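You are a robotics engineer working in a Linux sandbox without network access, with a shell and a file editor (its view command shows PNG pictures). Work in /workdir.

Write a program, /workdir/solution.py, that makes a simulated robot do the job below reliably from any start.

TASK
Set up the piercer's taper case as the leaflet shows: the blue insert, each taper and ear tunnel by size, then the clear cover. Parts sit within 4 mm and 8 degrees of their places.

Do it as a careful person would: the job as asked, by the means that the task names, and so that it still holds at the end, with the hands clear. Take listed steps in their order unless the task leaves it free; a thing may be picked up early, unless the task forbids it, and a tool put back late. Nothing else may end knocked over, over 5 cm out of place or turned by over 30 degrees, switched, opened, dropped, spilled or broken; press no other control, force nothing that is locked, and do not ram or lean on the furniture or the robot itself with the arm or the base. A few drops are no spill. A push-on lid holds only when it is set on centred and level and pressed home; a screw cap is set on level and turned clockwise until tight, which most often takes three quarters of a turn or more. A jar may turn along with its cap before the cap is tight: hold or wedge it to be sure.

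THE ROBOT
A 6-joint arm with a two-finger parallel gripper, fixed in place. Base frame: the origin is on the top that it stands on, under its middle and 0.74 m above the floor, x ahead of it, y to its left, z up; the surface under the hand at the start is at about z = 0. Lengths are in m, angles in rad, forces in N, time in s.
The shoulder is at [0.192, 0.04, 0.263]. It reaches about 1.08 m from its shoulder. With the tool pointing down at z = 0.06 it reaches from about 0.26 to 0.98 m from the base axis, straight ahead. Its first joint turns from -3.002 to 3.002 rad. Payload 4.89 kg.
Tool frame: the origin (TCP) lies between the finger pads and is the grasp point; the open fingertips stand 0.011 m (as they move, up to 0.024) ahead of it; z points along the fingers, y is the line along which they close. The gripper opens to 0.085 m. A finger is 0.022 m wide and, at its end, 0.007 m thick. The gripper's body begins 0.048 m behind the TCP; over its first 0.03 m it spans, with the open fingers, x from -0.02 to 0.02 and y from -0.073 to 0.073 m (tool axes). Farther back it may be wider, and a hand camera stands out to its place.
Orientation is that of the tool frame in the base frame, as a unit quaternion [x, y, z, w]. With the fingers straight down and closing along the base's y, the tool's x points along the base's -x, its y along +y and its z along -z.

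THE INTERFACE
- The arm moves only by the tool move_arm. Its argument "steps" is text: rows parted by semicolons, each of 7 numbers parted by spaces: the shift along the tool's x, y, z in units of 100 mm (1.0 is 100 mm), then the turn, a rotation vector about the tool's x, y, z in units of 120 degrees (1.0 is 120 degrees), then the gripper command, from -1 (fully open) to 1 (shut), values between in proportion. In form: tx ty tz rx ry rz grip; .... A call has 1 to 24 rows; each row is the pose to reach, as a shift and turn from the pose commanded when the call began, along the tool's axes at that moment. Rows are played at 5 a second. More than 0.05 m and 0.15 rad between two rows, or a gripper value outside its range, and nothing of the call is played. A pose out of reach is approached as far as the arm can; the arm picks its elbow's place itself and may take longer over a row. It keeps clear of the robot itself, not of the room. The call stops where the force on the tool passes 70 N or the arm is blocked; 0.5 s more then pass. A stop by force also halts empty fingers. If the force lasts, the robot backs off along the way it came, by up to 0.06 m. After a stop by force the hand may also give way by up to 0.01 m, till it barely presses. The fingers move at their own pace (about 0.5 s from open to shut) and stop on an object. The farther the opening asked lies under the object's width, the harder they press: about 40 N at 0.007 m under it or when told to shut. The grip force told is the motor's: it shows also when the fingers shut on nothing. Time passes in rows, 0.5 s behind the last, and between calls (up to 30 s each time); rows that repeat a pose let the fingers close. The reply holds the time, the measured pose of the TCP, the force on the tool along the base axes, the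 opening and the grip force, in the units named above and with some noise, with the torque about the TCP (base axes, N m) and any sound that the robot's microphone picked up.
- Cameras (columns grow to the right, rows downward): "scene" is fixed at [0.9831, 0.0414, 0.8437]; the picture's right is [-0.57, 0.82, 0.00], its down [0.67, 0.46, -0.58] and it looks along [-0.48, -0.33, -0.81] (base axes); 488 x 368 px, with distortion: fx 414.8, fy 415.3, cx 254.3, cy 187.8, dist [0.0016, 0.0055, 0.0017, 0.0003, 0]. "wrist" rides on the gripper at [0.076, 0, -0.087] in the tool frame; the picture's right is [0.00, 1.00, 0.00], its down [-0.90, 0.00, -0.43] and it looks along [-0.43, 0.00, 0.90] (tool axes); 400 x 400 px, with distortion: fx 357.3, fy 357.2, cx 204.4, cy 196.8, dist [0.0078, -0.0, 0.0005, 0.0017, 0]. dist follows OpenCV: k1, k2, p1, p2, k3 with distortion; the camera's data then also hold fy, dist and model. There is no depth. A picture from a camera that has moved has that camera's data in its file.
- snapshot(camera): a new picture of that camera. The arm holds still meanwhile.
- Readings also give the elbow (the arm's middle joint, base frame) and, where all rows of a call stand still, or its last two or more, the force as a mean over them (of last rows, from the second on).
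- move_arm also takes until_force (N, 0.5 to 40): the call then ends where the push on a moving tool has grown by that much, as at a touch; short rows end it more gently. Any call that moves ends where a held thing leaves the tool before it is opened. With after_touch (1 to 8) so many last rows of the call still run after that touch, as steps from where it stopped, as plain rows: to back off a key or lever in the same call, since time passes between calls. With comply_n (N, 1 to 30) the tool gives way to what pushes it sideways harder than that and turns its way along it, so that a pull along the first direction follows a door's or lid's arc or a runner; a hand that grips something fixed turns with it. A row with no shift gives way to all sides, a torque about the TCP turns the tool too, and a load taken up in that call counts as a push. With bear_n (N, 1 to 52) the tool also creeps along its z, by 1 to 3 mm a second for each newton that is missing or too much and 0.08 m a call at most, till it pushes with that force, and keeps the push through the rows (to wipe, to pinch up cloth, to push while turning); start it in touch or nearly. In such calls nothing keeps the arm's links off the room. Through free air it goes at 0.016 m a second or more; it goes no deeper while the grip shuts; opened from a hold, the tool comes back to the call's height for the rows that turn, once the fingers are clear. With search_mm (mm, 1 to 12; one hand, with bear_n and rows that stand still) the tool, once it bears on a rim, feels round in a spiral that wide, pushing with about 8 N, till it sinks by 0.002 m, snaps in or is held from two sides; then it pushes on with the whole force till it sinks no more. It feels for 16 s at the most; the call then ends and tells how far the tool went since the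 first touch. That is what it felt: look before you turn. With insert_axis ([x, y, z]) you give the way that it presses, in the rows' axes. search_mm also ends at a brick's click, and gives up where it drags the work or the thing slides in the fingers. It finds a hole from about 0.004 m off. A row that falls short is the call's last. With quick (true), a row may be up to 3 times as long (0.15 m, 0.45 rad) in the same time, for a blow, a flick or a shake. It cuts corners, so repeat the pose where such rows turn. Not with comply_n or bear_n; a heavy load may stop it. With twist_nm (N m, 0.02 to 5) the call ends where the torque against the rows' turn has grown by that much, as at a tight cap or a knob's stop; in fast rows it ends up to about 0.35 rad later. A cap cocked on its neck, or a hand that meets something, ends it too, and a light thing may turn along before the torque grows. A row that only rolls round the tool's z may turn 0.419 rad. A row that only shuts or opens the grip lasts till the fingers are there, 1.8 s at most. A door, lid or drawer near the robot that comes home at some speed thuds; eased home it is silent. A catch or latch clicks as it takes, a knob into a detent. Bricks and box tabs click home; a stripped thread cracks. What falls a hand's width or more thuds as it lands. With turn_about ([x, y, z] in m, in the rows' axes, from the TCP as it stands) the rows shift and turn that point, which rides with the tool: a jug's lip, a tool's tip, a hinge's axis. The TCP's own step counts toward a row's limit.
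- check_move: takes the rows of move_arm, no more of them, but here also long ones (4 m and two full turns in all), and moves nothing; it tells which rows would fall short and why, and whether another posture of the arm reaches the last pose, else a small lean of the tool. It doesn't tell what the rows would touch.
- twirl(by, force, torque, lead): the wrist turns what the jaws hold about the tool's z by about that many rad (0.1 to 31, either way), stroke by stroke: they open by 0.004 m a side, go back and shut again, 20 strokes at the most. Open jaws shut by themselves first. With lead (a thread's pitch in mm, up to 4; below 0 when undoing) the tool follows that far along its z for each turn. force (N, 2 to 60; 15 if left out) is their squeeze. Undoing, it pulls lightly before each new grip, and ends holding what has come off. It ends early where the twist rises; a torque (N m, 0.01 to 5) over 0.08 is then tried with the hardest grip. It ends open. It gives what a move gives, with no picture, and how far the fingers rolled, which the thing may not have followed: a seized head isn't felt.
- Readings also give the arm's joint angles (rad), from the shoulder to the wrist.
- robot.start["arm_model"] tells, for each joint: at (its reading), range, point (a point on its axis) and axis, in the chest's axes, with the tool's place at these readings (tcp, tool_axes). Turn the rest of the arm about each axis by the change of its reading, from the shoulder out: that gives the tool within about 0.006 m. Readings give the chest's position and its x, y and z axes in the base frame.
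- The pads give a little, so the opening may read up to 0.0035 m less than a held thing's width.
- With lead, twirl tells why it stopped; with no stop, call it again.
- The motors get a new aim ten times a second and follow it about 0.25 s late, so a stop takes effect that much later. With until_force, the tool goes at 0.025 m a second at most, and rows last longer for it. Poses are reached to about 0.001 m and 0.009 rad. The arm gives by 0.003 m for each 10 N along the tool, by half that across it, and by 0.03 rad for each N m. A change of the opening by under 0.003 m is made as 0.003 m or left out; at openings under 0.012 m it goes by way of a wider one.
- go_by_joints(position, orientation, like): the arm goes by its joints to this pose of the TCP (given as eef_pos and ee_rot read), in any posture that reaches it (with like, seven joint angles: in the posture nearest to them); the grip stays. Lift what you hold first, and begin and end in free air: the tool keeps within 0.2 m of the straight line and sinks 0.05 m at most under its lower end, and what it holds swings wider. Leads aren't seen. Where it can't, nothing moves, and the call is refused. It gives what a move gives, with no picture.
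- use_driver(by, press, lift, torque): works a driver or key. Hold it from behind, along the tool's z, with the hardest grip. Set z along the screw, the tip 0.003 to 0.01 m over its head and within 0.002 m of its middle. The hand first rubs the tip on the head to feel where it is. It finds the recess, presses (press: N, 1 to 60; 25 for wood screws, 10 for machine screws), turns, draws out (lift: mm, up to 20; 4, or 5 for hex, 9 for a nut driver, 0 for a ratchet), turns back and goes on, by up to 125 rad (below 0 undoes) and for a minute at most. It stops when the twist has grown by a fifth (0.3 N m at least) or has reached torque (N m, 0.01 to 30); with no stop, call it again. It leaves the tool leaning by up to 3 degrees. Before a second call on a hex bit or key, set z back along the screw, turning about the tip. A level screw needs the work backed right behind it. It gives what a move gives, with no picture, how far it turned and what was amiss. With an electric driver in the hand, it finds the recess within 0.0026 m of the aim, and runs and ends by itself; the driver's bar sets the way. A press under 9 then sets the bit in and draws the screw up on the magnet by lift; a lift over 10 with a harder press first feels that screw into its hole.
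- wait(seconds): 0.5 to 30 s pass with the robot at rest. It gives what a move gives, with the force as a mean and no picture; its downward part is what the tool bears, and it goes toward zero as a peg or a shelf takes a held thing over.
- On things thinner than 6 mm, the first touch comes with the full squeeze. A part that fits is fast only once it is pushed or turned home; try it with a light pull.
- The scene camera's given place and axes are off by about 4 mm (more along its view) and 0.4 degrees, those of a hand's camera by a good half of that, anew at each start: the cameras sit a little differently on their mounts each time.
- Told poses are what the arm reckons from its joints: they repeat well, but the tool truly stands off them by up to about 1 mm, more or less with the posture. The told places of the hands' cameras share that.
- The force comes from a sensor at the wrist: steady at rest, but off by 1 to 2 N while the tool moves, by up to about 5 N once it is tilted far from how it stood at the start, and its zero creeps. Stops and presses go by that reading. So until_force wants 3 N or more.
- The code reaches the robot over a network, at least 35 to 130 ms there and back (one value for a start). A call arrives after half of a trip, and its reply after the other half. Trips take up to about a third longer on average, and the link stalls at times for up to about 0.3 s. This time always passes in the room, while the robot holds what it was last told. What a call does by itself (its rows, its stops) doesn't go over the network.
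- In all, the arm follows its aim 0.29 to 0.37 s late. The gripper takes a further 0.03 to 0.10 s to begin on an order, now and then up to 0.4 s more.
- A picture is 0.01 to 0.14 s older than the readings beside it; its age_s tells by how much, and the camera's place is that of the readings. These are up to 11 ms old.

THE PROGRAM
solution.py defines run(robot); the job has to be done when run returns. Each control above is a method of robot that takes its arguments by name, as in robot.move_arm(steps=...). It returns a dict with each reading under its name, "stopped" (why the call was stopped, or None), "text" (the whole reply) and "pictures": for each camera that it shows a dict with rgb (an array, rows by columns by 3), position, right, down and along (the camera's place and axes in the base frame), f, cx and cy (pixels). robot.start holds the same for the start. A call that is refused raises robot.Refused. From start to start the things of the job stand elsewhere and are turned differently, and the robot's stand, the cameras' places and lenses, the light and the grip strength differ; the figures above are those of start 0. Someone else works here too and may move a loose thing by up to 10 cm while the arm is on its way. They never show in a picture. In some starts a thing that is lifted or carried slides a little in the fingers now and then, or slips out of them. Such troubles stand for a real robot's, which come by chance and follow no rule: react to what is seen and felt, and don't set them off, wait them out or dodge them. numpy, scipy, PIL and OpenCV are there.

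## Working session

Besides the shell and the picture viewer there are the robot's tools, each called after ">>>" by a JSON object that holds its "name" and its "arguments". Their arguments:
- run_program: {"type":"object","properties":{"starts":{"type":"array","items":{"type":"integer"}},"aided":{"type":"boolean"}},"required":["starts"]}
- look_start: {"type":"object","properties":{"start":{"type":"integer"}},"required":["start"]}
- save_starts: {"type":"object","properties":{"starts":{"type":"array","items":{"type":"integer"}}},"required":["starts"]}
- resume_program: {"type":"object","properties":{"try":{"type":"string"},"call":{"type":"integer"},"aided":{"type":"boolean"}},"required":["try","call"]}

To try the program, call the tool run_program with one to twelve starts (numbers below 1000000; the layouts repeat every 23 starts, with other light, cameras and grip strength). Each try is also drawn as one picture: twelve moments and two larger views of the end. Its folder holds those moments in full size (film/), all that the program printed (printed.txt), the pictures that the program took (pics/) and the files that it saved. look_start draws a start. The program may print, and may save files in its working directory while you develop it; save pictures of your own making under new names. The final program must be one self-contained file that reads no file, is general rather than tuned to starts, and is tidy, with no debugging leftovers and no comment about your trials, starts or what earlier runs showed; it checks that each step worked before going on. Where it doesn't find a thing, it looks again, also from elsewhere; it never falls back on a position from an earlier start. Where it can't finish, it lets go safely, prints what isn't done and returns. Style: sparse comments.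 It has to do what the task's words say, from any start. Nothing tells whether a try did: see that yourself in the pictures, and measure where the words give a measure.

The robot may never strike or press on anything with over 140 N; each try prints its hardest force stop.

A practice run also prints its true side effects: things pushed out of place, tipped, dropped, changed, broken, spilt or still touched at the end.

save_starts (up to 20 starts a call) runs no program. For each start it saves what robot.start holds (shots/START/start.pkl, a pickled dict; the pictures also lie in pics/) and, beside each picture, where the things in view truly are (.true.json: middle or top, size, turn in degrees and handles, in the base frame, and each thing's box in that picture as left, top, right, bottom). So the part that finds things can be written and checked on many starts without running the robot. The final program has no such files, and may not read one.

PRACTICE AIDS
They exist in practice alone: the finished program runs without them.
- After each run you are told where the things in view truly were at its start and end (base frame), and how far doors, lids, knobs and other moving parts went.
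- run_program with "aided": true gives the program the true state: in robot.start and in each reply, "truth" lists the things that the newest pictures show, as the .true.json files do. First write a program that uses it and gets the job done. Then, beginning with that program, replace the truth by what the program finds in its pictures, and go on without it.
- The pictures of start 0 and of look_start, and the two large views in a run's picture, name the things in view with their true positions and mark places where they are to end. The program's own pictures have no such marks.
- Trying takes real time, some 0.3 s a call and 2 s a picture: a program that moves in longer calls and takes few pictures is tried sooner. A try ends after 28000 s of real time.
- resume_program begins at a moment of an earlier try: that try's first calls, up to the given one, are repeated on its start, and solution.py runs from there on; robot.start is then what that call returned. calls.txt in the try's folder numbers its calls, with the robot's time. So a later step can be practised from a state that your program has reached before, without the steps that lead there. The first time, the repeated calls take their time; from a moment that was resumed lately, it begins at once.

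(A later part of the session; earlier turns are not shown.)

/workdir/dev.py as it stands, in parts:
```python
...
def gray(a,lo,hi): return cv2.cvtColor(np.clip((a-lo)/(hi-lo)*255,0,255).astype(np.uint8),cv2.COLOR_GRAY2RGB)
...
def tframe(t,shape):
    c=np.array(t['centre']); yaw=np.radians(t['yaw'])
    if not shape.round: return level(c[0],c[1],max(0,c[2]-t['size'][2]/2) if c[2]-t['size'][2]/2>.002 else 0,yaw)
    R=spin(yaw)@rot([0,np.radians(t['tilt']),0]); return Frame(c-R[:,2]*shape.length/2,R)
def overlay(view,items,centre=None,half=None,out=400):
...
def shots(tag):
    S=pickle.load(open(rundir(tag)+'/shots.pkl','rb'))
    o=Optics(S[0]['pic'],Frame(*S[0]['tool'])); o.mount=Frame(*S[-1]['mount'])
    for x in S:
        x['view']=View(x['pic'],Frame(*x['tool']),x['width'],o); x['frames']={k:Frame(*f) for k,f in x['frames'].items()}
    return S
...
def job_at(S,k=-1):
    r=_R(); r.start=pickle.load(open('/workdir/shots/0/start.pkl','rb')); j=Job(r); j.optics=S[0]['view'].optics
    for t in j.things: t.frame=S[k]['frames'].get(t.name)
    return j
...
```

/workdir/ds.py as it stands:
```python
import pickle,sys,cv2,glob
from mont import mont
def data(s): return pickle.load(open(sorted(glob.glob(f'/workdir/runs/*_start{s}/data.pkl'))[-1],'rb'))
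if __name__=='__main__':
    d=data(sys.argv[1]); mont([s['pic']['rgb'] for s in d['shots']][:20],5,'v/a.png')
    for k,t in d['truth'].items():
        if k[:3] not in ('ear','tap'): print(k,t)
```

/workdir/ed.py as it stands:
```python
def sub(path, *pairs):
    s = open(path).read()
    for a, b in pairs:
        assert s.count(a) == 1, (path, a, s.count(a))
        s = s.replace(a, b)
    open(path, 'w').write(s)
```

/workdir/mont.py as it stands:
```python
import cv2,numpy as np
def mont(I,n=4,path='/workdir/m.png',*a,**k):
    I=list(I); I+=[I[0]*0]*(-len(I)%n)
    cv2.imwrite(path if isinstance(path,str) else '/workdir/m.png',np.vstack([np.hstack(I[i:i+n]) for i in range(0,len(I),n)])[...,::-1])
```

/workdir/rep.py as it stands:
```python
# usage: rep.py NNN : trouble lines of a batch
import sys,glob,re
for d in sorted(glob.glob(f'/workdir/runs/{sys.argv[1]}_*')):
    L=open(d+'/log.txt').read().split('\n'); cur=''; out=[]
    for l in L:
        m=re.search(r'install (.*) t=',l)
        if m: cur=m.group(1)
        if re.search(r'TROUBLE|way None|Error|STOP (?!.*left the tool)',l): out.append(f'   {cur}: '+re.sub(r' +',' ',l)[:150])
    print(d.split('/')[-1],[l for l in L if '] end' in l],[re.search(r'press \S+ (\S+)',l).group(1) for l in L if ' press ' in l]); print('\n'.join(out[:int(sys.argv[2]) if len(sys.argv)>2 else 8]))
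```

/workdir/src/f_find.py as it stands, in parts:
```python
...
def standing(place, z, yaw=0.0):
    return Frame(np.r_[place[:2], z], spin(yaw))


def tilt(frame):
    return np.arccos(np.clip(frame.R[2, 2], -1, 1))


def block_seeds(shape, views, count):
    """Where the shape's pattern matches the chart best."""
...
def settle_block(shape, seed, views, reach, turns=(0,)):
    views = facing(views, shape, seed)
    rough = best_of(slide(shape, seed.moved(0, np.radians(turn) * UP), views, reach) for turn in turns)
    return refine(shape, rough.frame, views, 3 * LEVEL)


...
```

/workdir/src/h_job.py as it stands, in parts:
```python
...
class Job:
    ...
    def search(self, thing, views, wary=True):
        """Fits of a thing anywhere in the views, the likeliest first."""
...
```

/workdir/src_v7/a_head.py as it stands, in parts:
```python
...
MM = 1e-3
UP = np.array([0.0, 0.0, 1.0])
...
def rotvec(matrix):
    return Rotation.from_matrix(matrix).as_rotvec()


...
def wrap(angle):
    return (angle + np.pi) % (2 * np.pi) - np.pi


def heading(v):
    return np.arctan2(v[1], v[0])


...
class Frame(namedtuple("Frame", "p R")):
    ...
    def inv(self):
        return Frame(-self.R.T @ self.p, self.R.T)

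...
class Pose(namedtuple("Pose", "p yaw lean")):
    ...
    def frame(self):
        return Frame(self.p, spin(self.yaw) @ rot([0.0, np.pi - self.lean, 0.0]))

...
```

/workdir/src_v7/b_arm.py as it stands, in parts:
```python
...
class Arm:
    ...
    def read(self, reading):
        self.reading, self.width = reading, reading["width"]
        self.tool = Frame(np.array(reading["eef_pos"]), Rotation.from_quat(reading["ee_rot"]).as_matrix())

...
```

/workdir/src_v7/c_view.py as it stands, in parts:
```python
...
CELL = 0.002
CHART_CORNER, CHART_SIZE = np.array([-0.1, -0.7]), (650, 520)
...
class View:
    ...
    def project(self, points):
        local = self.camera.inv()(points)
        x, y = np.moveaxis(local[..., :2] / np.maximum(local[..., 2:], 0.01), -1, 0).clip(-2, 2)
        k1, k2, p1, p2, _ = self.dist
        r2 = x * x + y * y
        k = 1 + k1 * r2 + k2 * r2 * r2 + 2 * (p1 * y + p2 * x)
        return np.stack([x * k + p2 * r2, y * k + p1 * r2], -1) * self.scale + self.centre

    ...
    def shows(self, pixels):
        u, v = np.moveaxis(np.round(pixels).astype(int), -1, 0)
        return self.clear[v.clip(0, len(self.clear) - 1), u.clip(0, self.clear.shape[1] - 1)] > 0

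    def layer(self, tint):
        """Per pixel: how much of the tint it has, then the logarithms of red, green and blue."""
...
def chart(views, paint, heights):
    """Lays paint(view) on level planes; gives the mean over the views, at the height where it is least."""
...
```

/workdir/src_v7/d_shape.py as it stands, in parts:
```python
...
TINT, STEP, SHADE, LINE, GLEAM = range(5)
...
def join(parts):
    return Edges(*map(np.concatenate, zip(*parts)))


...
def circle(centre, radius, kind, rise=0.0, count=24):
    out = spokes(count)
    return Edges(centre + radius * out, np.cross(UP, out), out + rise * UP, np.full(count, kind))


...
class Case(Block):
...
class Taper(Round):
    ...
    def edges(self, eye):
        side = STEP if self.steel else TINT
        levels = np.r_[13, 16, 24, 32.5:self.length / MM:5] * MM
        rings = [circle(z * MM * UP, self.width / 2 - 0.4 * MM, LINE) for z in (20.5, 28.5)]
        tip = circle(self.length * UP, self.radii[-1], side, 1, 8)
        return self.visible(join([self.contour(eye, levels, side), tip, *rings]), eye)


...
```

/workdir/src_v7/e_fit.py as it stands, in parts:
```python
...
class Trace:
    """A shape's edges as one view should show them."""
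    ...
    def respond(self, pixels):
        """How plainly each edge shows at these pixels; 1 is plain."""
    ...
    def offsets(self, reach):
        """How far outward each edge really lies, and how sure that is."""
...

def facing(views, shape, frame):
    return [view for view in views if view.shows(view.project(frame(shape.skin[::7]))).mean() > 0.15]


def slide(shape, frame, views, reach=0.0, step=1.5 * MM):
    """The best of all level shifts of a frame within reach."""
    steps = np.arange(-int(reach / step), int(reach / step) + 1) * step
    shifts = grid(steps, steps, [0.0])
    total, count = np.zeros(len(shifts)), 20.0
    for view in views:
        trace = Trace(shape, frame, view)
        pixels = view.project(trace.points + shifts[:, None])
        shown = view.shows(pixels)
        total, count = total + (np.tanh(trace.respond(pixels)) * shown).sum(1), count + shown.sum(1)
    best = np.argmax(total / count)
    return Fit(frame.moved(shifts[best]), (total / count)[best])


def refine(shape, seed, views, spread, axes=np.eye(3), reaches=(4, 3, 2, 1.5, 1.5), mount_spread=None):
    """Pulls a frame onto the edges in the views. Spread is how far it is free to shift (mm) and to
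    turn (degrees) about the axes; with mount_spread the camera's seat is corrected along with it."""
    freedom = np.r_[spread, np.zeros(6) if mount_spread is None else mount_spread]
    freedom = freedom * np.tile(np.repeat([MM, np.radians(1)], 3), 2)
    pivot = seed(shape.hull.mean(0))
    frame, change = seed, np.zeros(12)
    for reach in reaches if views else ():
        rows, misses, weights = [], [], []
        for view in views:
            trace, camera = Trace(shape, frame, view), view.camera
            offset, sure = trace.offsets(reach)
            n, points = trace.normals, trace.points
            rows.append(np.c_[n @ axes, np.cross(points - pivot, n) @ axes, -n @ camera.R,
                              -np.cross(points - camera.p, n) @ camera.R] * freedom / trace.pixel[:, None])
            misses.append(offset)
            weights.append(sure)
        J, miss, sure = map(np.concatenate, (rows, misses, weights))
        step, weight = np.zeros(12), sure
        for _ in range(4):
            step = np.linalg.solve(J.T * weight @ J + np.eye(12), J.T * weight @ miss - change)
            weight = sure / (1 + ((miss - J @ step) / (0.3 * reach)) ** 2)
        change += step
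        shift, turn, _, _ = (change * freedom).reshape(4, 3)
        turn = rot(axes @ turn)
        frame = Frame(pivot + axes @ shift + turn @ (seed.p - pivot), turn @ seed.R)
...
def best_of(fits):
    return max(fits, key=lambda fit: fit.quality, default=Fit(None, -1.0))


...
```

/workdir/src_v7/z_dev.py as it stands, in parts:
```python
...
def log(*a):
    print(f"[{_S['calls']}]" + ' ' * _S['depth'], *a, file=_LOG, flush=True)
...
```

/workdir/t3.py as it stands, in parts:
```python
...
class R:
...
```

```bash
cd /workdir && cut -c1-170 runs/037_start156/log.txt; python3 rep.py 037 | grep -v '^$'
```

```text
[0] take_stock t=0.0 cpu=0
[0]  survey t=0.0 cpu=0
[30]  search leaflet q 0.57 (805.2,-507.8,132.5) yaw 171.0 tilt 0.0 err [ 1.2 -1.8 -0.5] true yaw 171.0 tilt 0 cpu=4
[30]  search case q 0.47 (709.4,-141.7,7.0) yaw 1.4 tilt 0.0 err [0.4 0.3 0. ] true yaw 1.0 tilt 0 cpu=6
[40]  calibrated True [   0.7  -32.3 -111.7] (708.9,-141.6,7.0) yaw 1.3 tilt 0.0 err [-0.1  0.4  0. ] true yaw 1.0 tilt 0
[40]  search leaflet q 0.57 (804.4,-508.1,132.5) yaw 170.9 tilt 0.0 err [ 0.4 -2.1 -0.5] true yaw 171.0 tilt 0 cpu=12
[40]   settle insert q 0.90 (686.6,-300.5,7.5) yaw -176.0 tilt 0.0 err [-0.4 -0.5 -0.5] true yaw -176.0 tilt 0
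[40]   settle insert q 0.64 (720.8,-298.1,8.3) yaw -176.5 tilt 8.6 err [33.8  1.9  0.3] true yaw -176.0 tilt 0
[40]   settle insert q 0.71 (651.0,-301.9,9.0) yaw -176.2 tilt 3.0 err [-36.   -1.9   1. ] true yaw -176.0 tilt 0
[40]  search insert q 0.90 (686.6,-300.5,7.5) yaw -176.0 tilt 0.0 err [-0.4 -0.5 -0.5] true yaw -176.0 tilt 0 cpu=15
[40]  search board q 0.79 (421.0,-138.8,3.0) yaw 178.2 tilt 0.0 err [-0.  -0.8 -0. ] true yaw 178.0 tilt 0 cpu=17
[40]  search rack q 0.62 (942.7,-242.6,3.0) yaw -0.9 tilt 0.0 err [-0.3 -0.6 -6. ] true yaw 179.0 tilt 0 cpu=18
[40]   settle cover q 0.58 (420.5,-386.5,58.0) yaw 167.2 tilt 0.0 err [-0.5 -0.5 -0. ] true yaw -13.0 tilt 0
[40]   settle cover q 0.28 (446.3,-392.2,58.0) yaw 167.3 tilt 0.0 err [25.3 -6.2 -0. ] true yaw -13.0 tilt 0
[40]   settle cover q 0.27 (393.1,-380.4,58.0) yaw 167.1 tilt 0.0 err [-27.9   5.6  -0. ] true yaw -13.0 tilt 0
[40]  search cover q 0.58 (420.5,-386.5,58.0) yaw 167.2 tilt 0.0 err [-0.5 -0.5 -0. ] true yaw -13.0 tilt 0 cpu=19
[40]  search 10 mm ear tunnel q 0.68 (561.4,-201.5,8.0) tilt 0 err [-0.6 -0.5  0. ] true tilt 0 cpu=21
[40]  search 12 mm ear tunnel q 0.73 (532.2,-272.3,8.0) tilt 0 err [-0.8 -0.3  0. ] true tilt 0 cpu=22
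[40]  search 14 mm ear tunnel q 0.43 (339.7,-67.0,8.5) tilt 92 err [-0.3 -1.   0.5] true tilt 90 cpu=23
[40]  search 16 mm ear tunnel q 0.59 (378.3,-197.5,11.5) tilt 24 err [-0.7 -0.5  0.5] true tilt 23 cpu=25
[40]  search 18 mm ear tunnel q 0.57 (469.8,-199.9,12.2) tilt 22 err [-0.2 -0.9  1.2] true tilt 22 cpu=26
[40]  search 12 mm taper q 0.27 (886.0,-269.6,42.0) tilt 0 err [-1.   0.4  0. ] true tilt 0 cpu=38
[40]  search 14 mm taper q 0.21 (997.6,-271.5,43.4) tilt 0 err [-1.4  0.5 -0.6] true tilt 0 cpu=40
[40]  search 16 mm taper q 0.44 (998.8,-214.1,44.8) tilt 0 err [-1.2 -0.1 -0.2] true tilt 0 cpu=40
[40]  search 18 mm taper q 0.42 (942.3,-271.2,46.2) tilt 0 err [-0.7 -0.2 -0.8] true tilt 0 cpu=40
[40]  search 20 mm ear tunnel q 0.51 (403.4,-146.0,14.0) tilt 0 err [ 0.4 -0.  -0. ] true tilt 0 cpu=42
[40]  search 20 mm taper q 0.38 (926.1,-112.6,41.6) tilt 0 err [ 0.1 -0.6 -0.4] true tilt 0 cpu=43
[40]  survey t=59.8 cpu=46
[71]  survey t=133.0 cpu=51
[101]  TROUBLE in locate : the 10 mm taper was not found w 85.3 at [749.3  79.8 323.2]
[101] Error Traceback (most recent call last):
  File "solution.py", line 1656, in _w
    try: _work(self)
         ~~~~~^^^^^^
  File "solution.py", line 1534, in work
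    self.take_stock()
    ~~~~~~~~~~~~~~~^^
  File "solution.py", line 1621, in new
    try: r = old(self, *a, **k)
             ~~~^^^^^^^^^^^^^^^
  File "solution.py", line 1292, in take_stock
    self.locate(thing, views)
    ~~~~~~~~~~~^^^^^^^^^^^^^^
  File "solution.py", line 1621, in new
    try: r = old(self, *a, **k)
             ~~~^^^^^^^^^^^^^^^
  File "solution.py", line 1265, in locate
    raise Lost(f"the {thing.name} was not found")
<run_path>.Lost: the 10 mm taper was not found

[102] end 179.9 cpu=58
037_start151 ['[550] end 1049.8 cpu=71'] ['0.2', '-0.0']
037_start152 ['[524] end 1019.8 cpu=61'] ['-0.2', '-0.2']
037_start153 ['[638] end 1227.0 cpu=78'] ['0.3', '0.1']
037_start154 ['[578] end 1101.8 cpu=67'] ['0.8', '-0.1']
037_start155 ['[530] end 1030.7 cpu=63'] ['0.6', '0.0']
037_start156 ['[102] end 179.9 cpu=58'] []
   : [101] TROUBLE in locate : the 10 mm taper was not found w 85.3 at [749.3 79.8 323.2]
   : [101] Error Traceback (most recent call last):
037_start157 ['[512] end 973.4 cpu=79'] ['-0.2', '0.1']
037_start158 ['[557] end 1061.8 cpu=65'] ['-0.5', '-0.3']
037_start159 ['[519] end 1019.2 cpu=76'] ['0.6', '0.3']
037_start160 ['[613] end 1226.1 cpu=67'] ['-1.0', '1.2', '0.3']
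   insert: [90] TROUBLE in install : the insert does not stay in its place w 85.2 at [601.9 -51. 204.8]
   14 mm taper: [212] TROUBLE in place : the load slipped w 0.0 at [ 953.9 -296.5 124.6]
037_start161 ['[528] end 967.9 cpu=65'] ['0.3', '-0.2']
037_start162 ['[593] end 1161.9 cpu=84'] ['0.2', '-0.2']
   insert: [64] TROUBLE in pick : the insert is no longer where it was w 49.3 at [ 621.2 -285. 59.8]
```

```bash
cd /workdir && cat > t38.py <<'EOF'
from dev import *
X=shots('037_start156'); k=[i for i,x in enumerate(X) if x['call']<=40][-1]
j=job_at(X,-1); t=j.tapers[0]; sh=t.shape
f=standing([.944,-.213],.006)
V=facing([x['view'] for x in X],sh,f)
print('cast',X[0]['view'].optics.cast)
ims=[]
for v in V[:8]:
    tr=Trace(sh,f,v); r=np.tanh(tr.respond(tr.pixels[None]))[0]
    print(f'{slide(sh,f,[v]).quality:.2f}',[ (kd,round(float(r[(tr.kinds==kd)&tr.shown].mean()),2),int(((tr.kinds==kd)&tr.shown).sum())) for kd in (TINT,LINE)], v.level)
    a=overlay(v,[],f(.03*UP),50,300)
    c=v.project(f(.03*UP)); M=np.array([[3,0,150-3*c[0]],[0,3,150-3*c[1]]])
    b=gray(cv2.warpAffine(v.layer(sh.tint)[...,0],M,(300,300)),0,1)
    ims.append(np.vstack([a,b]))
cv2.imwrite('m.png',np.hstack(ims[:5])[...,::-1])
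EOF
python3 t38.py
```

```text
cast [0.97 1.   1.03]
0.19 [(0, 0.77, 9), (3, 0.11, 16)] 154.0
0.27 [(0, 0.75, 27), (3, 0.03, 33)] 148.0
0.16 [(0, 0.72, 27), (3, -0.19, 33)] 143.0
-0.06 [(0, 0.67, 9), (3, -0.3, 32)] 151.0
-0.08 [(0, 0.78, 21), (3, -0.69, 32)] 148.0
0.20 [(0, 0.77, 13), (3, 0.03, 20)] 150.0
0.21 [(0, 0.73, 27), (3, -0.1, 33)] 142.0
0.12 [(0, 0.72, 27), (3, -0.3, 33)] 151.0
```

View /workdir/m.png

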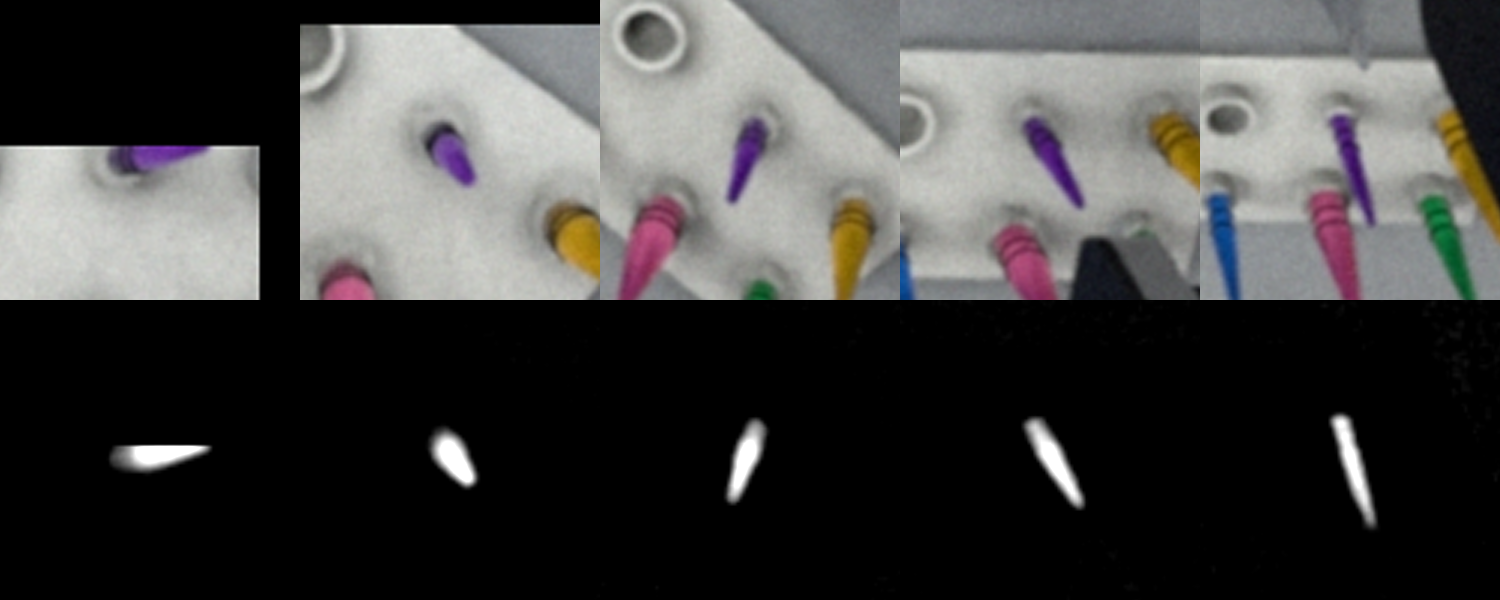

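```bash
cd /workdir && python3 - <<'EOF'
from ed import sub
sub('src/d_shape.py',
('''        rings = [circle(z * MM * UP, self.width / 2 - 0.4 * MM, LINE) for z in (20.5, 28.5)]
''','''        ringed = self.steel or np.linalg.norm(eye) < 0.35  # from afar the rings blur, and colour tells more
        rings = [circle(z * MM * UP, self.width / 2 - 0.4 * MM, LINE) for z in (20.5, 28.5) if ringed]
'''))
EOF
cat > t39.py <<'EOF'
from dev import *
import re
for d in sorted(glob.glob(f'runs/{sys.argv[1]}_*/log.txt')):
    call=int(re.search(r'\[(\d+)\] +survey',open(d).read()).group(1))
    end=int(re.search(r'\[(\d+)\] +search leaflet',open(d).read()).group(1))
    X=shots(d.split('/')[1]); k=[i for i,x in enumerate(X) if 'insert' in x['frames']][0]
    j=job_at(X,k); V=[x['view'] for x in X if x['call']<=end]; truth=X[k]['truth']
    for t in j.tapers+j.tunnels[-1:]: t.frame=None
    out=[]
    for t in j.tapers[:5]:
        fit=next(j.search(t,V),best_of([])); t.frame=fit.frame
        if fit.frame is None: out.append('NONE'); continue
        c=fit.frame(t.shape.length/2*UP); e=(c-truth[t.name]['centre'])*1e3
        out.append(f'{fit.quality:.2f} t{np.degrees(tilt(fit.frame)):.0f} e{np.hypot(*e[:2]):.1f},{e[2]:.0f}')
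    print(d[5:17],' | '.join(out),flush=True)
EOF
(python3 t39.py 036 > o1.txt &  python3 t39.py 037 > o2.txt; wait); cat o1.txt o2.txt
```

```text
037_start151 0.70 t0 e1.8,-0 | 0.74 t0 e1.0,0 | 0.67 t0 e1.0,-1 | 0.72 t0 e1.6,-0 | 0.70 t0 e2.0,-1
037_start152 0.71 t0 e1.3,-0 | 0.75 t0 e0.4,0 | 0.69 t0 e0.5,-1 | 0.74 t0 e0.8,-0 | 0.72 t0 e0.6,-1
037_start153 0.66 t0 e1.7,-0 | 0.73 t0 e1.9,0 | 0.58 t0 e2.0,-1 | 0.70 t0 e2.0,-0 | 0.68 t0 e1.8,-1
037_start154 0.68 t0 e2.0,-0 | 0.74 t0 e2.1,0 | 0.59 t0 e4.1,-1 | 0.75 t0 e1.1,-0 | 0.71 t0 e1.5,-1
037_start155 0.69 t0 e2.4,-0 | 0.74 t0 e1.6,0 | 0.69 t0 e0.4,-1 | 0.74 t0 e0.8,-0 | 0.74 t0 e0.4,-1
037_start156 0.63 t0 e1.2,-0 | 0.69 t0 e1.7,0 | 0.53 t0 e3.2,-1 | 0.69 t0 e1.5,-0 | 0.66 t0 e0.8,-1
037_start157 0.72 t0 e1.0,-0 | 0.75 t0 e0.2,0 | 0.65 t0 e1.5,-1 | 0.76 t0 e0.7,-0 | 0.74 t0 e1.2,-1Traceback (most recent call last):
  File "/workdir/t39.py", line 11, in <module>
    fit=next(j.search(t,V),best_of([])); t.frame=fit.frame
  File "/workdir/src/h_job.py", line 199, in search
    fits += [settle_round(shape, place, views, self.floors(thing, place), reach, lying)
             ~~~~~~~~~~~~^^^^^^^^^^^^^^^^^^^^^^^^^^^^^^^^^^^^^^^^^^^^^^^^^^^^^^^^^^^^^^
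  File "/workdir/src/f_find.py", line 79, in settle_round
    fit = best_of(refine(shape, fit.frame, views, FREE, reaches=(3, 2, 2, 1.5, 1.5))
                  for fit in rough[:3] if fit.quality > 0.1)
  File "/workdir/src/e_fit.py", line 95, in best_of
    return max(fits, key=lambda fit: fit.quality, default=Fit(None, -1.0))
  File "/workdir/src/f_find.py", line 79, in <genexpr>
    fit = best_of(refine(shape, fit.frame, views, FREE, reaches=(3, 2, 2, 1.5, 1.5))
                  ~~~~~~^^^^^^^^^^^^^^^^^^^^^^^^^^^^^^^^^^^^^^^^^^^^^^^^^^^^^^^^^^^^
  File "/workdir/src/e_fit.py", line 73, in refine
    offset, sure = trace.offsets(reach)
                   ~~~~~~~~~~~~~^^^^^^^
  File "/workdir/src/e_fit.py", line 36, in offsets
    response = self.respond(self.pixels + steps[..., None] * self.across)
  File "/workdir/src/e_fit.py", line 25, in respond
    inner, middle, outer = (cv2.remap(self.image, (pixels + (k * span)[:, None] * self.across).astype(np.float32),
    ^^^^^^^^^^^^^^^^^^^^
  File "/workdir/src/e_fit.py", line 25, in <genexpr>
    inner, middle, outer = (cv2.remap(self.image, (pixels + (k * span)[:, None] * self.across).astype(np.float32),
                            ~~~~~~~~~^^^^^^^^^^^^^^^^^^^^^^^^^^^^^^^^^^^^^^^^^^^^^^^^^^^^^^^^^^^^^^^^^^^^^^^^^^^^^
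                                      None, cv2.INTER_LINEAR) for k in (-1, 0, 1))
                                      ^^^^^^^^^^^^^^^^^^^^^^^
cv2.error: OpenCV(4.12.0) /io/opencv/modules/imgproc/src/imgwarp.cpp:1703: error: (-215:Assertion failed) !_map1.empty() in function 'remap'

Traceback (most recent call last):
  File "/workdir/t39.py", line 11, in <module>
    fit=next(j.search(t,V),best_of([])); t.frame=fit.frame
  File "/workdir/src/h_job.py", line 199, in search
    fits += [settle_round(shape, place, views, self.floors(thing, place), reach, lying)
             ~~~~~~~~~~~~^^^^^^^^^^^^^^^^^^^^^^^^^^^^^^^^^^^^^^^^^^^^^^^^^^^^^^^^^^^^^^
  File "/workdir/src/f_find.py", line 79, in settle_round
    fit = best_of(refine(shape, fit.frame, views, FREE, reaches=(3, 2, 2, 1.5, 1.5))
  File "/workdir/src/e_fit.py", line 95, in best_of
    return max(fits, key=lambda fit: fit.quality, default=Fit(None, -1.0))
  File "/workdir/src/f_find.py", line 79, in <genexpr>
    fit = best_of(refine(shape, fit.frame, views, FREE, reaches=(3, 2, 2, 1.5, 1.5))
                  ~~~~~~^^^^^^^^^^^^^^^^^^^^^^^^^^^^^^^^^^^^^^^^^^^^^^^^^^^^^^^^^^^^
  File "/workdir/src/e_fit.py", line 91, in refine
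    return slide(shape, frame, views)
  File "/workdir/src/e_fit.py", line 57, in slide
    total, count = total + (np.tanh(trace.respond(pixels)) * shown).sum(1), count + shown.sum(1)
                                    ~~~~~~~~~~~~~^^^^^^^^
  File "/workdir/src/e_fit.py", line 25, in respond
    inner, middle, outer = (cv2.remap(self.image, (pixels + (k * span)[:, None] * self.across).astype(np.float32),
    ^^^^^^^^^^^^^^^^^^^^
  File "/workdir/src/e_fit.py", line 25, in <genexpr>
    inner, middle, outer = (cv2.remap(self.image, (pixels + (k * span)[:, None] * self.across).astype(np.float32),
                            ~~~~~~~~~^^^^^^^^^^^^^^^^^^^^^^^^^^^^^^^^^^^^^^^^^^^^^^^^^^^^^^^^^^^^^^^^^^^^^^^^^^^^^
cv2.error: OpenCV(4.12.0) /io/opencv/modules/imgproc/src/imgwarp.cpp:1703: error: (-215:Assertion failed) !_map1.empty() in function 'remap'
```

```bash
cd /workdir && awk -F'[][]' '$2>=50 && $2<=135' runs/037_start160/log.txt | cut -c1-170
```

```text
[53]   settle 20 mm ear tunnel q 0.72 (512.9,-57.4,8.0) tilt 0 err [-0.1 -0.4  0. ] true tilt 0
[53]  located 20 mm ear tunnel (512.9,-57.4,8.0) tilt 0 err [-0.1 -0.4  0. ] true tilt 0
[53] install insert t=109.3 cpu=33
[59]   settle insert q 0.92 (691.1,-335.1,7.5) yaw 12.4 tilt 0.0 err [-0.9 -0.1 -0.5] true yaw 13.0 tilt 0
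[59]  located insert (691.1,-335.1,7.5) yaw 12.4 tilt 0.0 err [-0.9 -0.1 -0.5] true yaw 13.0 tilt 0
[61]  track cover True q 0.66 (423.2,-334.8,58.0) yaw 177.8 tilt 0.0 err [-0.8 -0.8 -0. ] true yaw 178.0 tilt 0
[61]  pick insert t=124.8 cpu=34
[61]   chose (691.1,-335.1,29.5) yaw 12 lean 0 gap 21.6
[64]   track insert True q 0.90 (691.7,-335.3,7.5) yaw 12.4 tilt 0.0 err [-0.3 -0.3 -0.5] true yaw 13.0 tilt 0
[67]   opening 0.0 -> 38.1 39.6
[67]  place insert t=138.7 cpu=34
[67]   chose (668.6,-119.2,33.0) yaw 45 lean 0 gap 3.6
[67]   way (2, 'level 55')
[71]   hold slid -0.0 [-0.1  0.  29. ] lean 0.1 w 38.1 (668.3,-119.1,62.1) yaw 45.2 tilt 0.2 err [ 0.3 -0.1 -0.9] true yaw 45.0 tilt 0
[71]   track case True q 0.78 (684.2,-134.7,7.0) yaw 44.9 tilt 0.0 err [ 0.2 -0.7  0. ] true yaw 45.0 tilt 0
[73]   hold slid 0.0 [-0.1  0.  29. ] lean 0.1 w 38.1 (668.6,-119.4,52.0) yaw 44.7 tilt 0.5 err [-0.4 -0.4  0. ] true yaw 45.0 tilt 0
[73]   track case True q 0.75 (684.4,-134.8,7.0) yaw 44.8 tilt 0.0 err [ 0.4 -0.8  0. ] true yaw 45.0 tilt 0
[79]   tucked [0.6, 0.3, -0.3] [-0.22, 0.13, -0.03]
[80]   feel 4 off [0.3 0.8 2.5] mrad [-1.9  1.4 -1.6] F [0.5, -0.1, 0.1] T [-0.07, 0.05, -0.08]
[81]   TRUTH case moved [0.684, -0.133, 0.007] -> [0.686, -0.135, 0.007] tilt 0
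[82]   press 20 -1.0 [[-1.9, 1.0, 14.1], [1.4, 0.2, 1.7]]
[83]   opening 44.7 -> 45.3 0.0
[84]   released
[90]  track case True q 0.81 (685.2,-135.4,7.0) yaw 44.8 tilt 0.0 err [-0.8 -0.4  0. ] true yaw 45.0 tilt 0
[90]   settle insert q 0.85 (668.9,-119.1,13.0) yaw 44.8 tilt 4.8 err [-0.1 -0.1 -0. ] true yaw 45.0 tilt 5
[90]  seated insert False q 0.85 (669.3,-119.1,10.6) yaw 44.9 tilt 0.3 err [ 0.3 -0.1 -2.4] true yaw 45.0 tilt 5 off [ 0.2  0.8 -0.9]
[90]  TROUBLE in install : the insert does not stay in its place w 85.2 at [601.9 -51.  204.8]
[90] install insert t=180.9 cpu=35
[96]  track case True q 0.82 (685.3,-135.5,7.0) yaw 44.8 tilt 0.0 err [-0.7 -0.5  0. ] true yaw 45.0 tilt 0
[96]   settle insert q 0.87 (669.0,-119.4,13.3) yaw 44.8 tilt 6.1 err [ 0.  -0.4  0.3] true yaw 45.0 tilt 5
[96]  seated insert False q 0.87 (669.3,-119.1,10.6) yaw 44.9 tilt 0.3 err [ 0.3 -0.1 -2.4] true yaw 45.0 tilt 5 off [ 0.2  0.9 -0.9]
[102]   settle insert q 0.87 (669.1,-119.2,13.2) yaw 44.8 tilt 6.3 err [ 0.1 -0.2  0.2] true yaw 45.0 tilt 5
[102]  located insert (669.1,-119.2,13.2) yaw 44.8 tilt 6.3 err [ 0.1 -0.2  0.2] true yaw 45.0 tilt 5
[104]  track cover True q 0.76 (423.3,-335.2,58.0) yaw 177.9 tilt 0.0 err [-0.7 -1.2 -0. ] true yaw 178.0 tilt 0
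[104]  pick insert t=202.7 cpu=36
[104]   chose (668.8,-118.9,35.1) yaw -135 lean 0 gap 10.0
[107]   track insert True q 0.84 (668.8,-119.4,13.2) yaw 44.7 tilt 6.3 err [-0.2 -0.4  0.2] true yaw 45.0 tilt 5
[110]   opening 0.0 -> 38.4 40.1
[110]  place insert t=216.7 cpu=36
[110]   chose (670.2,-119.5,33.7) yaw -135 lean 0 gap 3.6
[110]   way (2, 'level 55')
[112]   hold slid -0.0 [-0.5  0.  29.7] lean 0.2 w 38.4 (669.6,-120.3,61.8) yaw 44.6 tilt 0.2 err [-0.4 -0.3 -0.2] true yaw 45.0 tilt 5
[112]   track case True q 0.81 (685.4,-135.2,7.0) yaw 44.7 tilt 0.0 err [-0.6 -0.2  0. ] true yaw 45.0 tilt 0
[114]   hold slid 0.0 [-0.5  0.  29.7] lean 0.2 w 38.4 (669.7,-119.6,51.8) yaw 44.6 tilt 0.2 err [-1.3 -0.6 -0.2] true yaw 45.0 tilt 5
[114]   track case True q 0.80 (685.2,-135.3,7.0) yaw 44.7 tilt 0.0 err [-0.8 -0.3  0. ] true yaw 45.0 tilt 0
[120]   tucked [-0.2, -0.1, 2.5] [-0.08, 0.19, 0.28]
[121]   feel 4 off [0.5 0.8 2.3] mrad [ 2.3 -2.6 -5. ] F [-0.2, 0.2, 0.9] T [0.1, -0.01, 0.02]
[123]   press 20 1.2 [[-6.0, 1.7, 19.4], [0.0, -0.2, 0.6]]
[124]   opening 44.4 -> 44.7 0.2
[125]   released
[131]  track case True q 0.84 (685.8,-133.8,7.0) yaw 44.8 tilt 0.0 err [-0.2 -0.8  0. ] true yaw 45.0 tilt 0
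[131]   settle insert q 0.86 (670.5,-118.3,11.5) yaw 44.8 tilt 0.0 err [-0.5 -0.3 -1.5] true yaw 45.0 tilt 4
[131]  seated insert True q 0.87 (670.5,-118.3,11.5) yaw 44.8 tilt 0.0 err [-0.5 -0.3 -1.5] true yaw 45.0 tilt 4 off [ 0.1 -0.2  0. ]
[131] install 10 mm taper t=255.1 cpu=37
```

```bash
cd /workdir && python3 - <<'EOF'
from ed import sub
sub('src/e_fit.py',
('''def facing(views''','''def traces(shape, frame, views):
    return [trace for trace in (Trace(shape, frame, view) for view in views) if len(trace.points)]


def facing(views'''),
('''    for view in views:
        trace = Trace(shape, frame, view)
        pixels = view.project(trace.points + shifts[:, None])
        shown = view.shows(pixels)
''','''    for trace in traces(shape, frame, views):
        pixels = trace.view.project(trace.points + shifts[:, None])
        shown = trace.view.shows(pixels)
'''),
('''    for reach in reaches if views else ():
        rows, misses, weights = [], [], []
        for view in views:
            trace, camera = Trace(shape, frame, view), view.camera
            offset, sure = trace.offsets(reach)
            n, points = trace.normals, trace.points
''','''    for reach in reaches:
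        rows, misses, weights = [], [], []
        for trace in traces(shape, frame, views):
            offset, sure = trace.offsets(reach)
            n, points, camera = trace.normals, trace.points, trace.view.camera
'''),
('''        J, miss, sure = map(''','''        if not rows:
            break
        J, miss, sure = map('''))
EOF
(python3 t39.py 036 > o1.txt &  python3 t39.py 037 > o2.txt; wait); cat o1.txt; tail -5 o2.txt
```

```text
036_start139 0.59 t0 e1.8,-0 | 0.63 t0 e2.4,0 | 0.53 t0 e3.5,-1 | 0.67 t0 e1.8,-0 | 0.64 t0 e1.8,-1
036_start140 0.63 t0 e1.6,-0 | 0.65 t0 e3.0,0 | 0.60 t0 e2.7,-1 | 0.70 t0 e1.9,-0 | 0.69 t0 e1.9,-1
036_start141 0.67 t0 e0.8,-0 | 0.75 t0 e0.4,0 | 0.61 t0 e0.8,-1 | 0.71 t0 e0.7,-0 | 0.70 t0 e0.6,-1
036_start142 0.59 t0 e2.2,-0 | 0.64 t0 e2.4,0 | 0.55 t0 e1.5,-1 | 0.60 t0 e1.6,-0 | 0.67 t0 e0.6,-1
036_start143 0.68 t0 e1.5,-0 | 0.72 t0 e1.2,0 | 0.62 t0 e1.7,-1 | 0.76 t0 e0.7,-0 | 0.70 t0 e0.5,-1
036_start144 0.59 t0 e2.3,-0 | 0.66 t0 e0.7,0 | 0.63 t0 e1.4,-1 | 0.69 t0 e1.4,-0 | 0.69 t0 e0.3,-1
036_start145 0.66 t0 e0.8,-0 | 0.73 t0 e2.2,0 | 0.61 t0 e2.0,-1 | 0.66 t0 e2.4,-0 | 0.66 t0 e1.0,-1
036_start146 0.66 t0 e0.8,-0 | 0.74 t0 e1.3,0 | 0.61 t0 e1.6,-1 | 0.72 t0 e0.6,-0 | 0.68 t0 e1.2,-1
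036_start147 0.68 t0 e1.0,-0 | 0.71 t0 e0.7,0 | 0.64 t0 e1.3,-1 | 0.73 t0 e0.6,-0 | 0.70 t0 e0.4,-1
036_start148 0.58 t0 e2.1,-0 | 0.68 t0 e1.2,0 | 0.64 t0 e1.5,-1 | 0.71 t0 e0.8,-0 | 0.72 t0 e0.5,-1
036_start149 0.68 t0 e1.2,-0 | 0.73 t0 e1.3,0 | 0.58 t0 e1.7,-1 | 0.72 t0 e1.7,-0 | 0.69 t0 e1.2,-1
036_start150 0.69 t0 e1.0,-0 | 0.72 t0 e1.2,0 | 0.68 t0 e0.6,-1 | 0.71 t0 e0.8,-0 | 0.72 t0 e0.8,-1
037_start158 0.71 t0 e0.6,-0 | 0.79 t0 e1.2,0 | 0.70 t0 e0.8,-1 | 0.78 t0 e0.1,-0 | 0.75 t0 e0.7,-1
037_start159 0.69 t0 e2.0,-0 | 0.69 t0 e2.3,0 | 0.62 t0 e3.2,-1 | 0.73 t0 e3.1,-0 | 0.73 t0 e1.9,-1
037_start160 0.67 t0 e1.1,-0 | 0.71 t0 e1.2,0 | 0.61 t0 e1.4,-1 | 0.67 t0 e1.6,-0 | 0.65 t0 e1.7,-1
037_start161 0.72 t0 e1.3,-0 | 0.77 t0 e1.6,0 | 0.66 t0 e1.4,-1 | 0.77 t0 e1.0,-0 | 0.73 t0 e1.0,-1
037_start162 0.66 t0 e1.3,-0 | 0.74 t0 e2.1,0 | 0.64 t0 e2.7,-1 | 0.70 t0 e2.0,-0 | 0.68 t0 e1.1,-1
```

```bash
cd /workdir && grep -E "search 1. mm taper" runs/0{20,23,28,36,37}_*/log.txt | grep -vE "\[(3|4|5)[0-9]\]" | cut -c6-150; cat > t40.py <<'EOF'
from dev import *
import re
for d in sorted(glob.glob('runs/0[23]*/log.txt')):
    if not re.search('/(020|023|028|036|037)_',d): continue
    L=[(int(m.group(1)),m.group(2)) for m in re.finditer(r'\[(\d+)\] +search (1. mm taper)',open(d).read()) if int(m.group(1))>60]
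    if not L: continue
    X=shots(d.split('/')[1])
    for call,name in sorted(set(L)):
        k=[i for i,x in enumerate(X) if x['call']<=call][-1]
        if 'guesses' not in X[k]['stack'] and 'survey' not in X[k]['stack']: continue
        n=11 if 'survey' in X[k]['stack'] else 3
        j=job_at(X,k); t=[t for t in j.tapers if t.name==name][0]; t.attempts=2; out=[]
        for fit in islice(j.search(t,[x['view'] for x in X[k-n+1:k+1]]),4):
            c=fit.frame(t.shape.length/2*UP); e=(c-X[k]['truth'][name]['centre'])*1e3
            out.append(f'{fit.quality:.2f} t{np.degrees(tilt(fit.frame)):.0f} e{np.hypot(*e[:2]):.0f},{e[2]:.0f}')
        print(d[5:17],call,name,n,'true tilt',X[k]['truth'][name]['tilt'],' | '.join(out),flush=True)
EOF
python3 t40.py
```

```text
020_start15/log.txt:[173]  search 14 mm taper q 0.74 (713.5,-236.6,7.3) tilt 91 err [-0.5 -0.6 -0.7] true tilt 90 cpu=44
020_start15/log.txt:[197]  search 14 mm taper q 0.70 (741.0,-162.0,7.6) tilt 89 err [ 0.   0.  -0.4] true tilt 90 cpu=50
020_start16/log.txt:[154]  search 14 mm taper q 0.35 (886.4,-370.6,43.4) tilt 0 err [-0.6  0.4 -0.6] true tilt 0 cpu=50
020_start22/log.txt:[204]  search 14 mm taper q 0.47 (974.8,33.5,6.4) tilt 92 err [-2.2  1.5 -1.6] true tilt 90 cpu=75
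020_start8/log.txt:[240]  search 14 mm taper q 0.59 (700.5,-128.7,13.2) tilt 102 err [ 0.5 -0.7 -0.8] true tilt 102 cpu=62
020_start8/log.txt:[246]  search 14 mm taper q 0.23 (714.6,-134.3,7.3) tilt 86 err [14.6 -6.3 -6.7] true tilt 102 cpu=63
020_start8/log.txt:[279]  search 14 mm taper q 0.72 (550.9,-56.3,11.1) tilt 82 err [ 0.9 -0.3 -2.9] true tilt 79 cpu=69
023_start87/log.txt:[78]  search 14 mm taper q 0.23 (996.8,-272.8,43.4) tilt 0 err [-2.2 -0.8 -0.6] true tilt 0 cpu=71
028_start101/log.txt:[107]  search 10 mm taper q 0.43 (889.1,-218.9,40.6) tilt 0 err [ 0.1  0.1 -0.4] true tilt 0 cpu=70
028_start93/log.txt:[213]  search 14 mm taper q 0.21 (748.8,-149.3,43.4) tilt 0 err [  1.8  -1.3 -11.6] true tilt 0 cpu=64
028_start93/log.txt:[248]  search 16 mm taper q 0.57 (868.6,-138.7,44.8) tilt 0 err [ 0.6 -0.7 -0.2] true tilt 0 cpu=67
028_start93/log.txt:[397]  search 14 mm taper q 0.27 (748.8,-149.4,43.4) tilt 0 err [  1.8  -1.4 -11.6] true tilt 0 cpu=90
028_start96/log.txt:[229]  search 16 mm taper q 0.67 (650.4,-135.2,26.7) tilt 91 err [ 1.4  0.8 -1.3] true tilt 90 cpu=63
037_start153/log.txt:[121]  search 10 mm taper q 0.36 (930.7,-189.8,40.6) tilt 0 err [-1.3 -0.8 -0.4] true tilt 0 cpu=40
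037_start153/log.txt:[121]  search 12 mm taper q 0.47 (871.0,-244.0,42.0) tilt 0 err [-2. -0.  0.] true tilt 0 cpu=40
037_start153/log.txt:[121]  search 14 mm taper q 0.41 (983.2,-250.8,43.4) tilt 0 err [-0.8  0.2 -0.6] true tilt 0 cpu=40
037_start153/log.txt:[121]  search 16 mm taper q 0.62 (986.2,-192.9,44.8) tilt 0 err [-1.8  0.1 -0.2] true tilt 0 cpu=41
037_start153/log.txt:[121]  search 18 mm taper q 0.57 (927.1,-247.5,46.2) tilt 0 err [-1.9 -0.5 -0.8] true tilt 0 cpu=41
037_start159/log.txt:[164]  search 14 mm taper q 0.33 (883.4,-357.6,43.4) tilt 0 err [-1.6  0.4 -0.6] true tilt 0 cpu=52
037_start160/log.txt:[227]  search 14 mm taper q 0.70 (969.6,-302.2,43.4) tilt 0 err [-0.4 -1.2 -0.6] true tilt 0 cpu=43
020_start15/ 173 14 mm taper 3 true tilt 90 0.70 t90 e1,-0 | 0.48 t89 e1,1 | 0.42 t89 e31,1 | 0.19 t0 e26,29
020_start15/ 197 14 mm taper 3 true tilt 90 0.70 t89 e1,0 | 0.42 t87 e31,-0
020_start16/ 154 14 mm taper 3 true tilt 0 0.59 t0 e1,-1 | 0.24 t97 e27,-38 | 0.23 t92 e8,-20
020_start22/ 204 14 mm taper 3 true tilt 90 0.45 t82 e4,-2 | 0.41 t86 e11,-1
020_start8/l 240 14 mm taper 11 true tilt 102 0.67 t99 e8,-0 | 0.58 t87 e10,-6 | 0.49 t81 e1,-1 | 0.27 t0 e29,23
020_start8/l 279 14 mm taper 3 true tilt 79 0.63 t78 e8,-4 | 0.53 t85 e1,-7 | 0.29 t8 e8,23 | 0.20 t0 e22,23
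023_start87/ 78 14 mm taper 11 true tilt 0 0.57 t0 e3,-1 | 0.34 t88 e4,-19 | 0.33 t0 e17,11 | 0.33 t13 e12,-8
028_start101 107 10 mm taper 3 true tilt 0 0.60 t0 e0,-0 | 0.24 t84 e30,-29 | 0.20 t88 e26,-30 | 0.19 t91 e20,-30
028_start93/ 213 14 mm taper 11 true tilt 0 0.61 t0 e2,0 | 0.43 t0 e10,-12 | 0.32 t89 e27,-30 | 0.31 t90 e17,-42
028_start93/ 248 16 mm taper 3 true tilt 0 0.73 t0 e1,-0 | 0.20 t91 e32,-19 | 0.19 t93 e5,-20
028_start93/ 397 14 mm taper 11 true tilt 0 0.63 t0 e2,-12 | 0.33 t88 e27,-30 | 0.32 t90 e14,-30 | 0.22 t87 e34,-42
028_start96/ 229 16 mm taper 3 true tilt 90 0.70 t89 e3,-1 | 0.32 t98 e11,-17 | 0.27 t0 e11,11
037_start159 164 14 mm taper 3 true tilt 0 0.58 t0 e2,-1 | 0.23 t93 e21,-31 | 0.20 t87 e32,-19 | 0.19 t89 e7,-19
037_start160 227 14 mm taper 3 true tilt 0 0.69 t0 e1,-1 | 0.23 t95 e18,-32 | 0.21 t92 e15,-31 | 0.20 t89 e34,-37
```

```bash
cd /workdir && head -16 runs/037_start153/log.txt | cut -c1-170; grep -c "survey" runs/0{20,23,28,36,37}_*/log.txt | grep -v ':1$'; grep -h "search case" runs/0{20,23,28,36,37}_*/log.txt | awk '{print $5}' | sort | tr '\n' ' '; awk -F'[][]' '$2>=150 && $2<=175' runs/037_start159/log.txt | cut -c1-170
```

```text
[0] take_stock t=0.0 cpu=0
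[0]  survey t=0.0 cpu=0
[31]  search leaflet q 0.54 (877.4,-504.4,132.5) yaw 178.4 tilt 0.0 err [-1.6  2.6 -0.5] true yaw 178.0 tilt 0 cpu=4
[31]  search case q 0.06 (616.8,-124.3,7.0) yaw 92.4 tilt 0.0 err [ 0.8 39.7  0. ] true yaw 92.0 tilt 0 cpu=6
[41]  calibrated False [   0.8  -32.4 -111.4] None
[41]  survey t=62.6 cpu=9
[71]  search leaflet q 0.55 (875.9,-503.3,132.5) yaw 178.3 tilt 0.0 err [-3.1  3.7 -0.5] true yaw 178.0 tilt 0 cpu=13
[71]  search case q 0.09 (617.5,-122.8,7.0) yaw 91.4 tilt 0.0 err [ 1.5 41.2  0. ] true yaw 92.0 tilt 0 cpu=15
[81]  calibrated False [   0.8  -32.4 -111.4] None
[81]  survey t=126.6 cpu=18
[111]  search leaflet q 0.46 (853.0,-502.0,132.5) yaw 178.3 tilt 0.0 err [-26.    5.   -0.5] true yaw 178.0 tilt 0 cpu=21
[111]  search case q 0.15 (623.6,-154.1,7.0) yaw 92.3 tilt 0.0 err [7.6 9.9 0. ] true yaw 92.0 tilt 0 cpu=23
[121]  calibrated True [  -1.2  -29.4 -117. ] (615.2,-163.9,7.0) yaw 92.4 tilt 0.0 err [-0.8  0.1  0. ] true yaw 92.0 tilt 0
[121]  search leaflet q 0.47 (878.3,-509.2,132.5) yaw 178.3 tilt 0.0 err [-0.7 -2.2 -0.5] true yaw 178.0 tilt 0 cpu=27
[121]   settle insert q 0.93 (644.3,-329.1,7.5) yaw 0.3 tilt 0.0 err [-1.7 -0.1 -0.5] true yaw 0.0 tilt 0
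[121]   settle insert q 0.65 (608.8,-329.5,7.5) yaw 0.3 tilt 0.0 err [-37.2  -0.5  -0.5] true yaw 0.0 tilt 0
runs/020_start22/log.txt:2
runs/020_start8/log.txt:3
runs/023_start76/log.txt:5
runs/023_start87/log.txt:3
runs/028_start93/log.txt:7
runs/036_start139/log.txt:4
runs/037_start153/log.txt:3
runs/037_start156/log.txt:3
0.06 0.09 0.15 0.22 0.23 0.24 0.25 0.26 0.27 0.33 0.33 0.34 0.34 0.34 0.35 0.36 0.36 0.38 0.40 0.40 0.41 0.41 0.42 0.44 0.44 0.45 0.47 0.47 0.48 0.48 0.48 0.49 0.49 0.49 0.49 0.49 0.50 0.51 0.52 0.53 0.53 0.54 0.54 0.55 0.55 0.56 0.57 0.58 0.58 0.59 0.59 0.60 0.60 0.60 0.61 0.61 0.62 0.63 0.64 0.64 0.65 0.67 [152]  track insert True q 0.80 (607.4,-253.5,11.5) yaw -179.3 tilt 0.0 err [-1.6 -0.5 -0.5] true yaw -179.0 tilt 0
[152]  seated 12 mm taper True q 0.52 (663.7,-252.8,39.7) tilt 1 err [-1.3  0.2 -0.3] true tilt 0 off [ 0.2  0.2 -0.3]
[152] install 14 mm taper t=312.5 cpu=48
[158]   settle 14 mm taper q -1.00 None
[164]  search 14 mm taper q 0.33 (883.4,-357.6,43.4) tilt 0 err [-1.6  0.4 -0.6] true tilt 0 cpu=52
[171]   settle 14 mm taper q 0.45 (884.7,-358.1,43.4) tilt 0 err [-0.3 -0.1 -0.6] true tilt 0
[171]  located 14 mm taper (884.7,-358.1,43.4) tilt 0 err [-0.3 -0.1 -0.6] true tilt 0
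[173]  track cover True q 0.55 (319.1,-362.3,58.0) yaw 1.8 tilt 0.0 err [-0.9  0.7  0. ] true yaw -178.0 tilt 0
[173]  pick 14 mm taper t=355.8 cpu=53
[173]   chose (884.7,-358.1,47.5) yaw -165 lean 0 gap 11.1
```

```bash
cd /workdir && cat > t41.py <<'EOF'
from dev import *
tag=sys.argv[1]
X=shots(tag); o=X[0]['view'].optics; true_mount=o.mount; o.mount=Frame(*X[0]['mount'])
print((o.mount.inv()@true_mount).p*1e3, np.degrees(rotvec((o.mount.inv()@true_mount).R)))
V=[x['view'] for x in X[:15]]; C=Case(); f=tframe(X[14]['truth']['case'],C)
F=facing(V,C,f); ims=[]
for v in F:
    s=slide(C,f,[v],12*MM,MM); print(f'{slide(C,f,[v]).quality:.2f} {s.quality:.2f}',(s.frame.p-f.p)*1e3, v.shows(v.project(f(C.marks.points))).mean().round(2))
for s in block_seeds(C,V,6): print((s.p-f.p)*1e3,np.degrees(wrap(heading(s.R[:,0])-heading(f.R[:,0]))).round(), f'{settle_block(C,s,V,6*MM,(-1.5,0,1.5)).quality:.2f}')
ch=C.chart(V); q=((f.p[:2]-CHART_CORNER)/CELL).astype(int)
a=cv2.resize(gray(ch[q[1]-100:q[1]+100,q[0]-100:q[0]+100],0,.15),(500,500))
F=sorted(F,key=lambda v:-v.shows(v.project(f(C.marks.points))).mean())[:2]
cv2.imwrite('m.png',np.hstack([a]+[overlay(v,[],f.p,125,500) for v in F])[...,::-1])
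EOF
python3 t41.py 037_start153
```

```text
[-1.97  3.   -5.55] [-0.19 -0.26 -0.16]
-0.08 0.40 [1. 3. 0.] 0.29
-0.26 0.34 [3. 3. 0.] 0.3
-0.19 0.40 [5. 3. 0.] 0.24
-0.16 0.38 [5. 5. 0.] 0.73
-0.20 0.34 [3. 5. 0.] 1.0
0.16 0.39 [0. 4. 0.] 0.84
-0.01 0.32 [-1. -2.  0.] 0.09
0.01 0.37 [1. 6. 0.] 0.45
-0.13 0.45 [2. 7. 0.] 0.85
[8. 2. 0.] 1.0 0.10
[ 460. -476.    0.] -92.0 0.08
[ 6. 38.  0.] 1.0 0.09
[ 184. -454.    0.] -104.0 0.10
[ 492. -476.    0.] -92.0 0.07
[ 154. -452.    0.] -101.0 0.11
```

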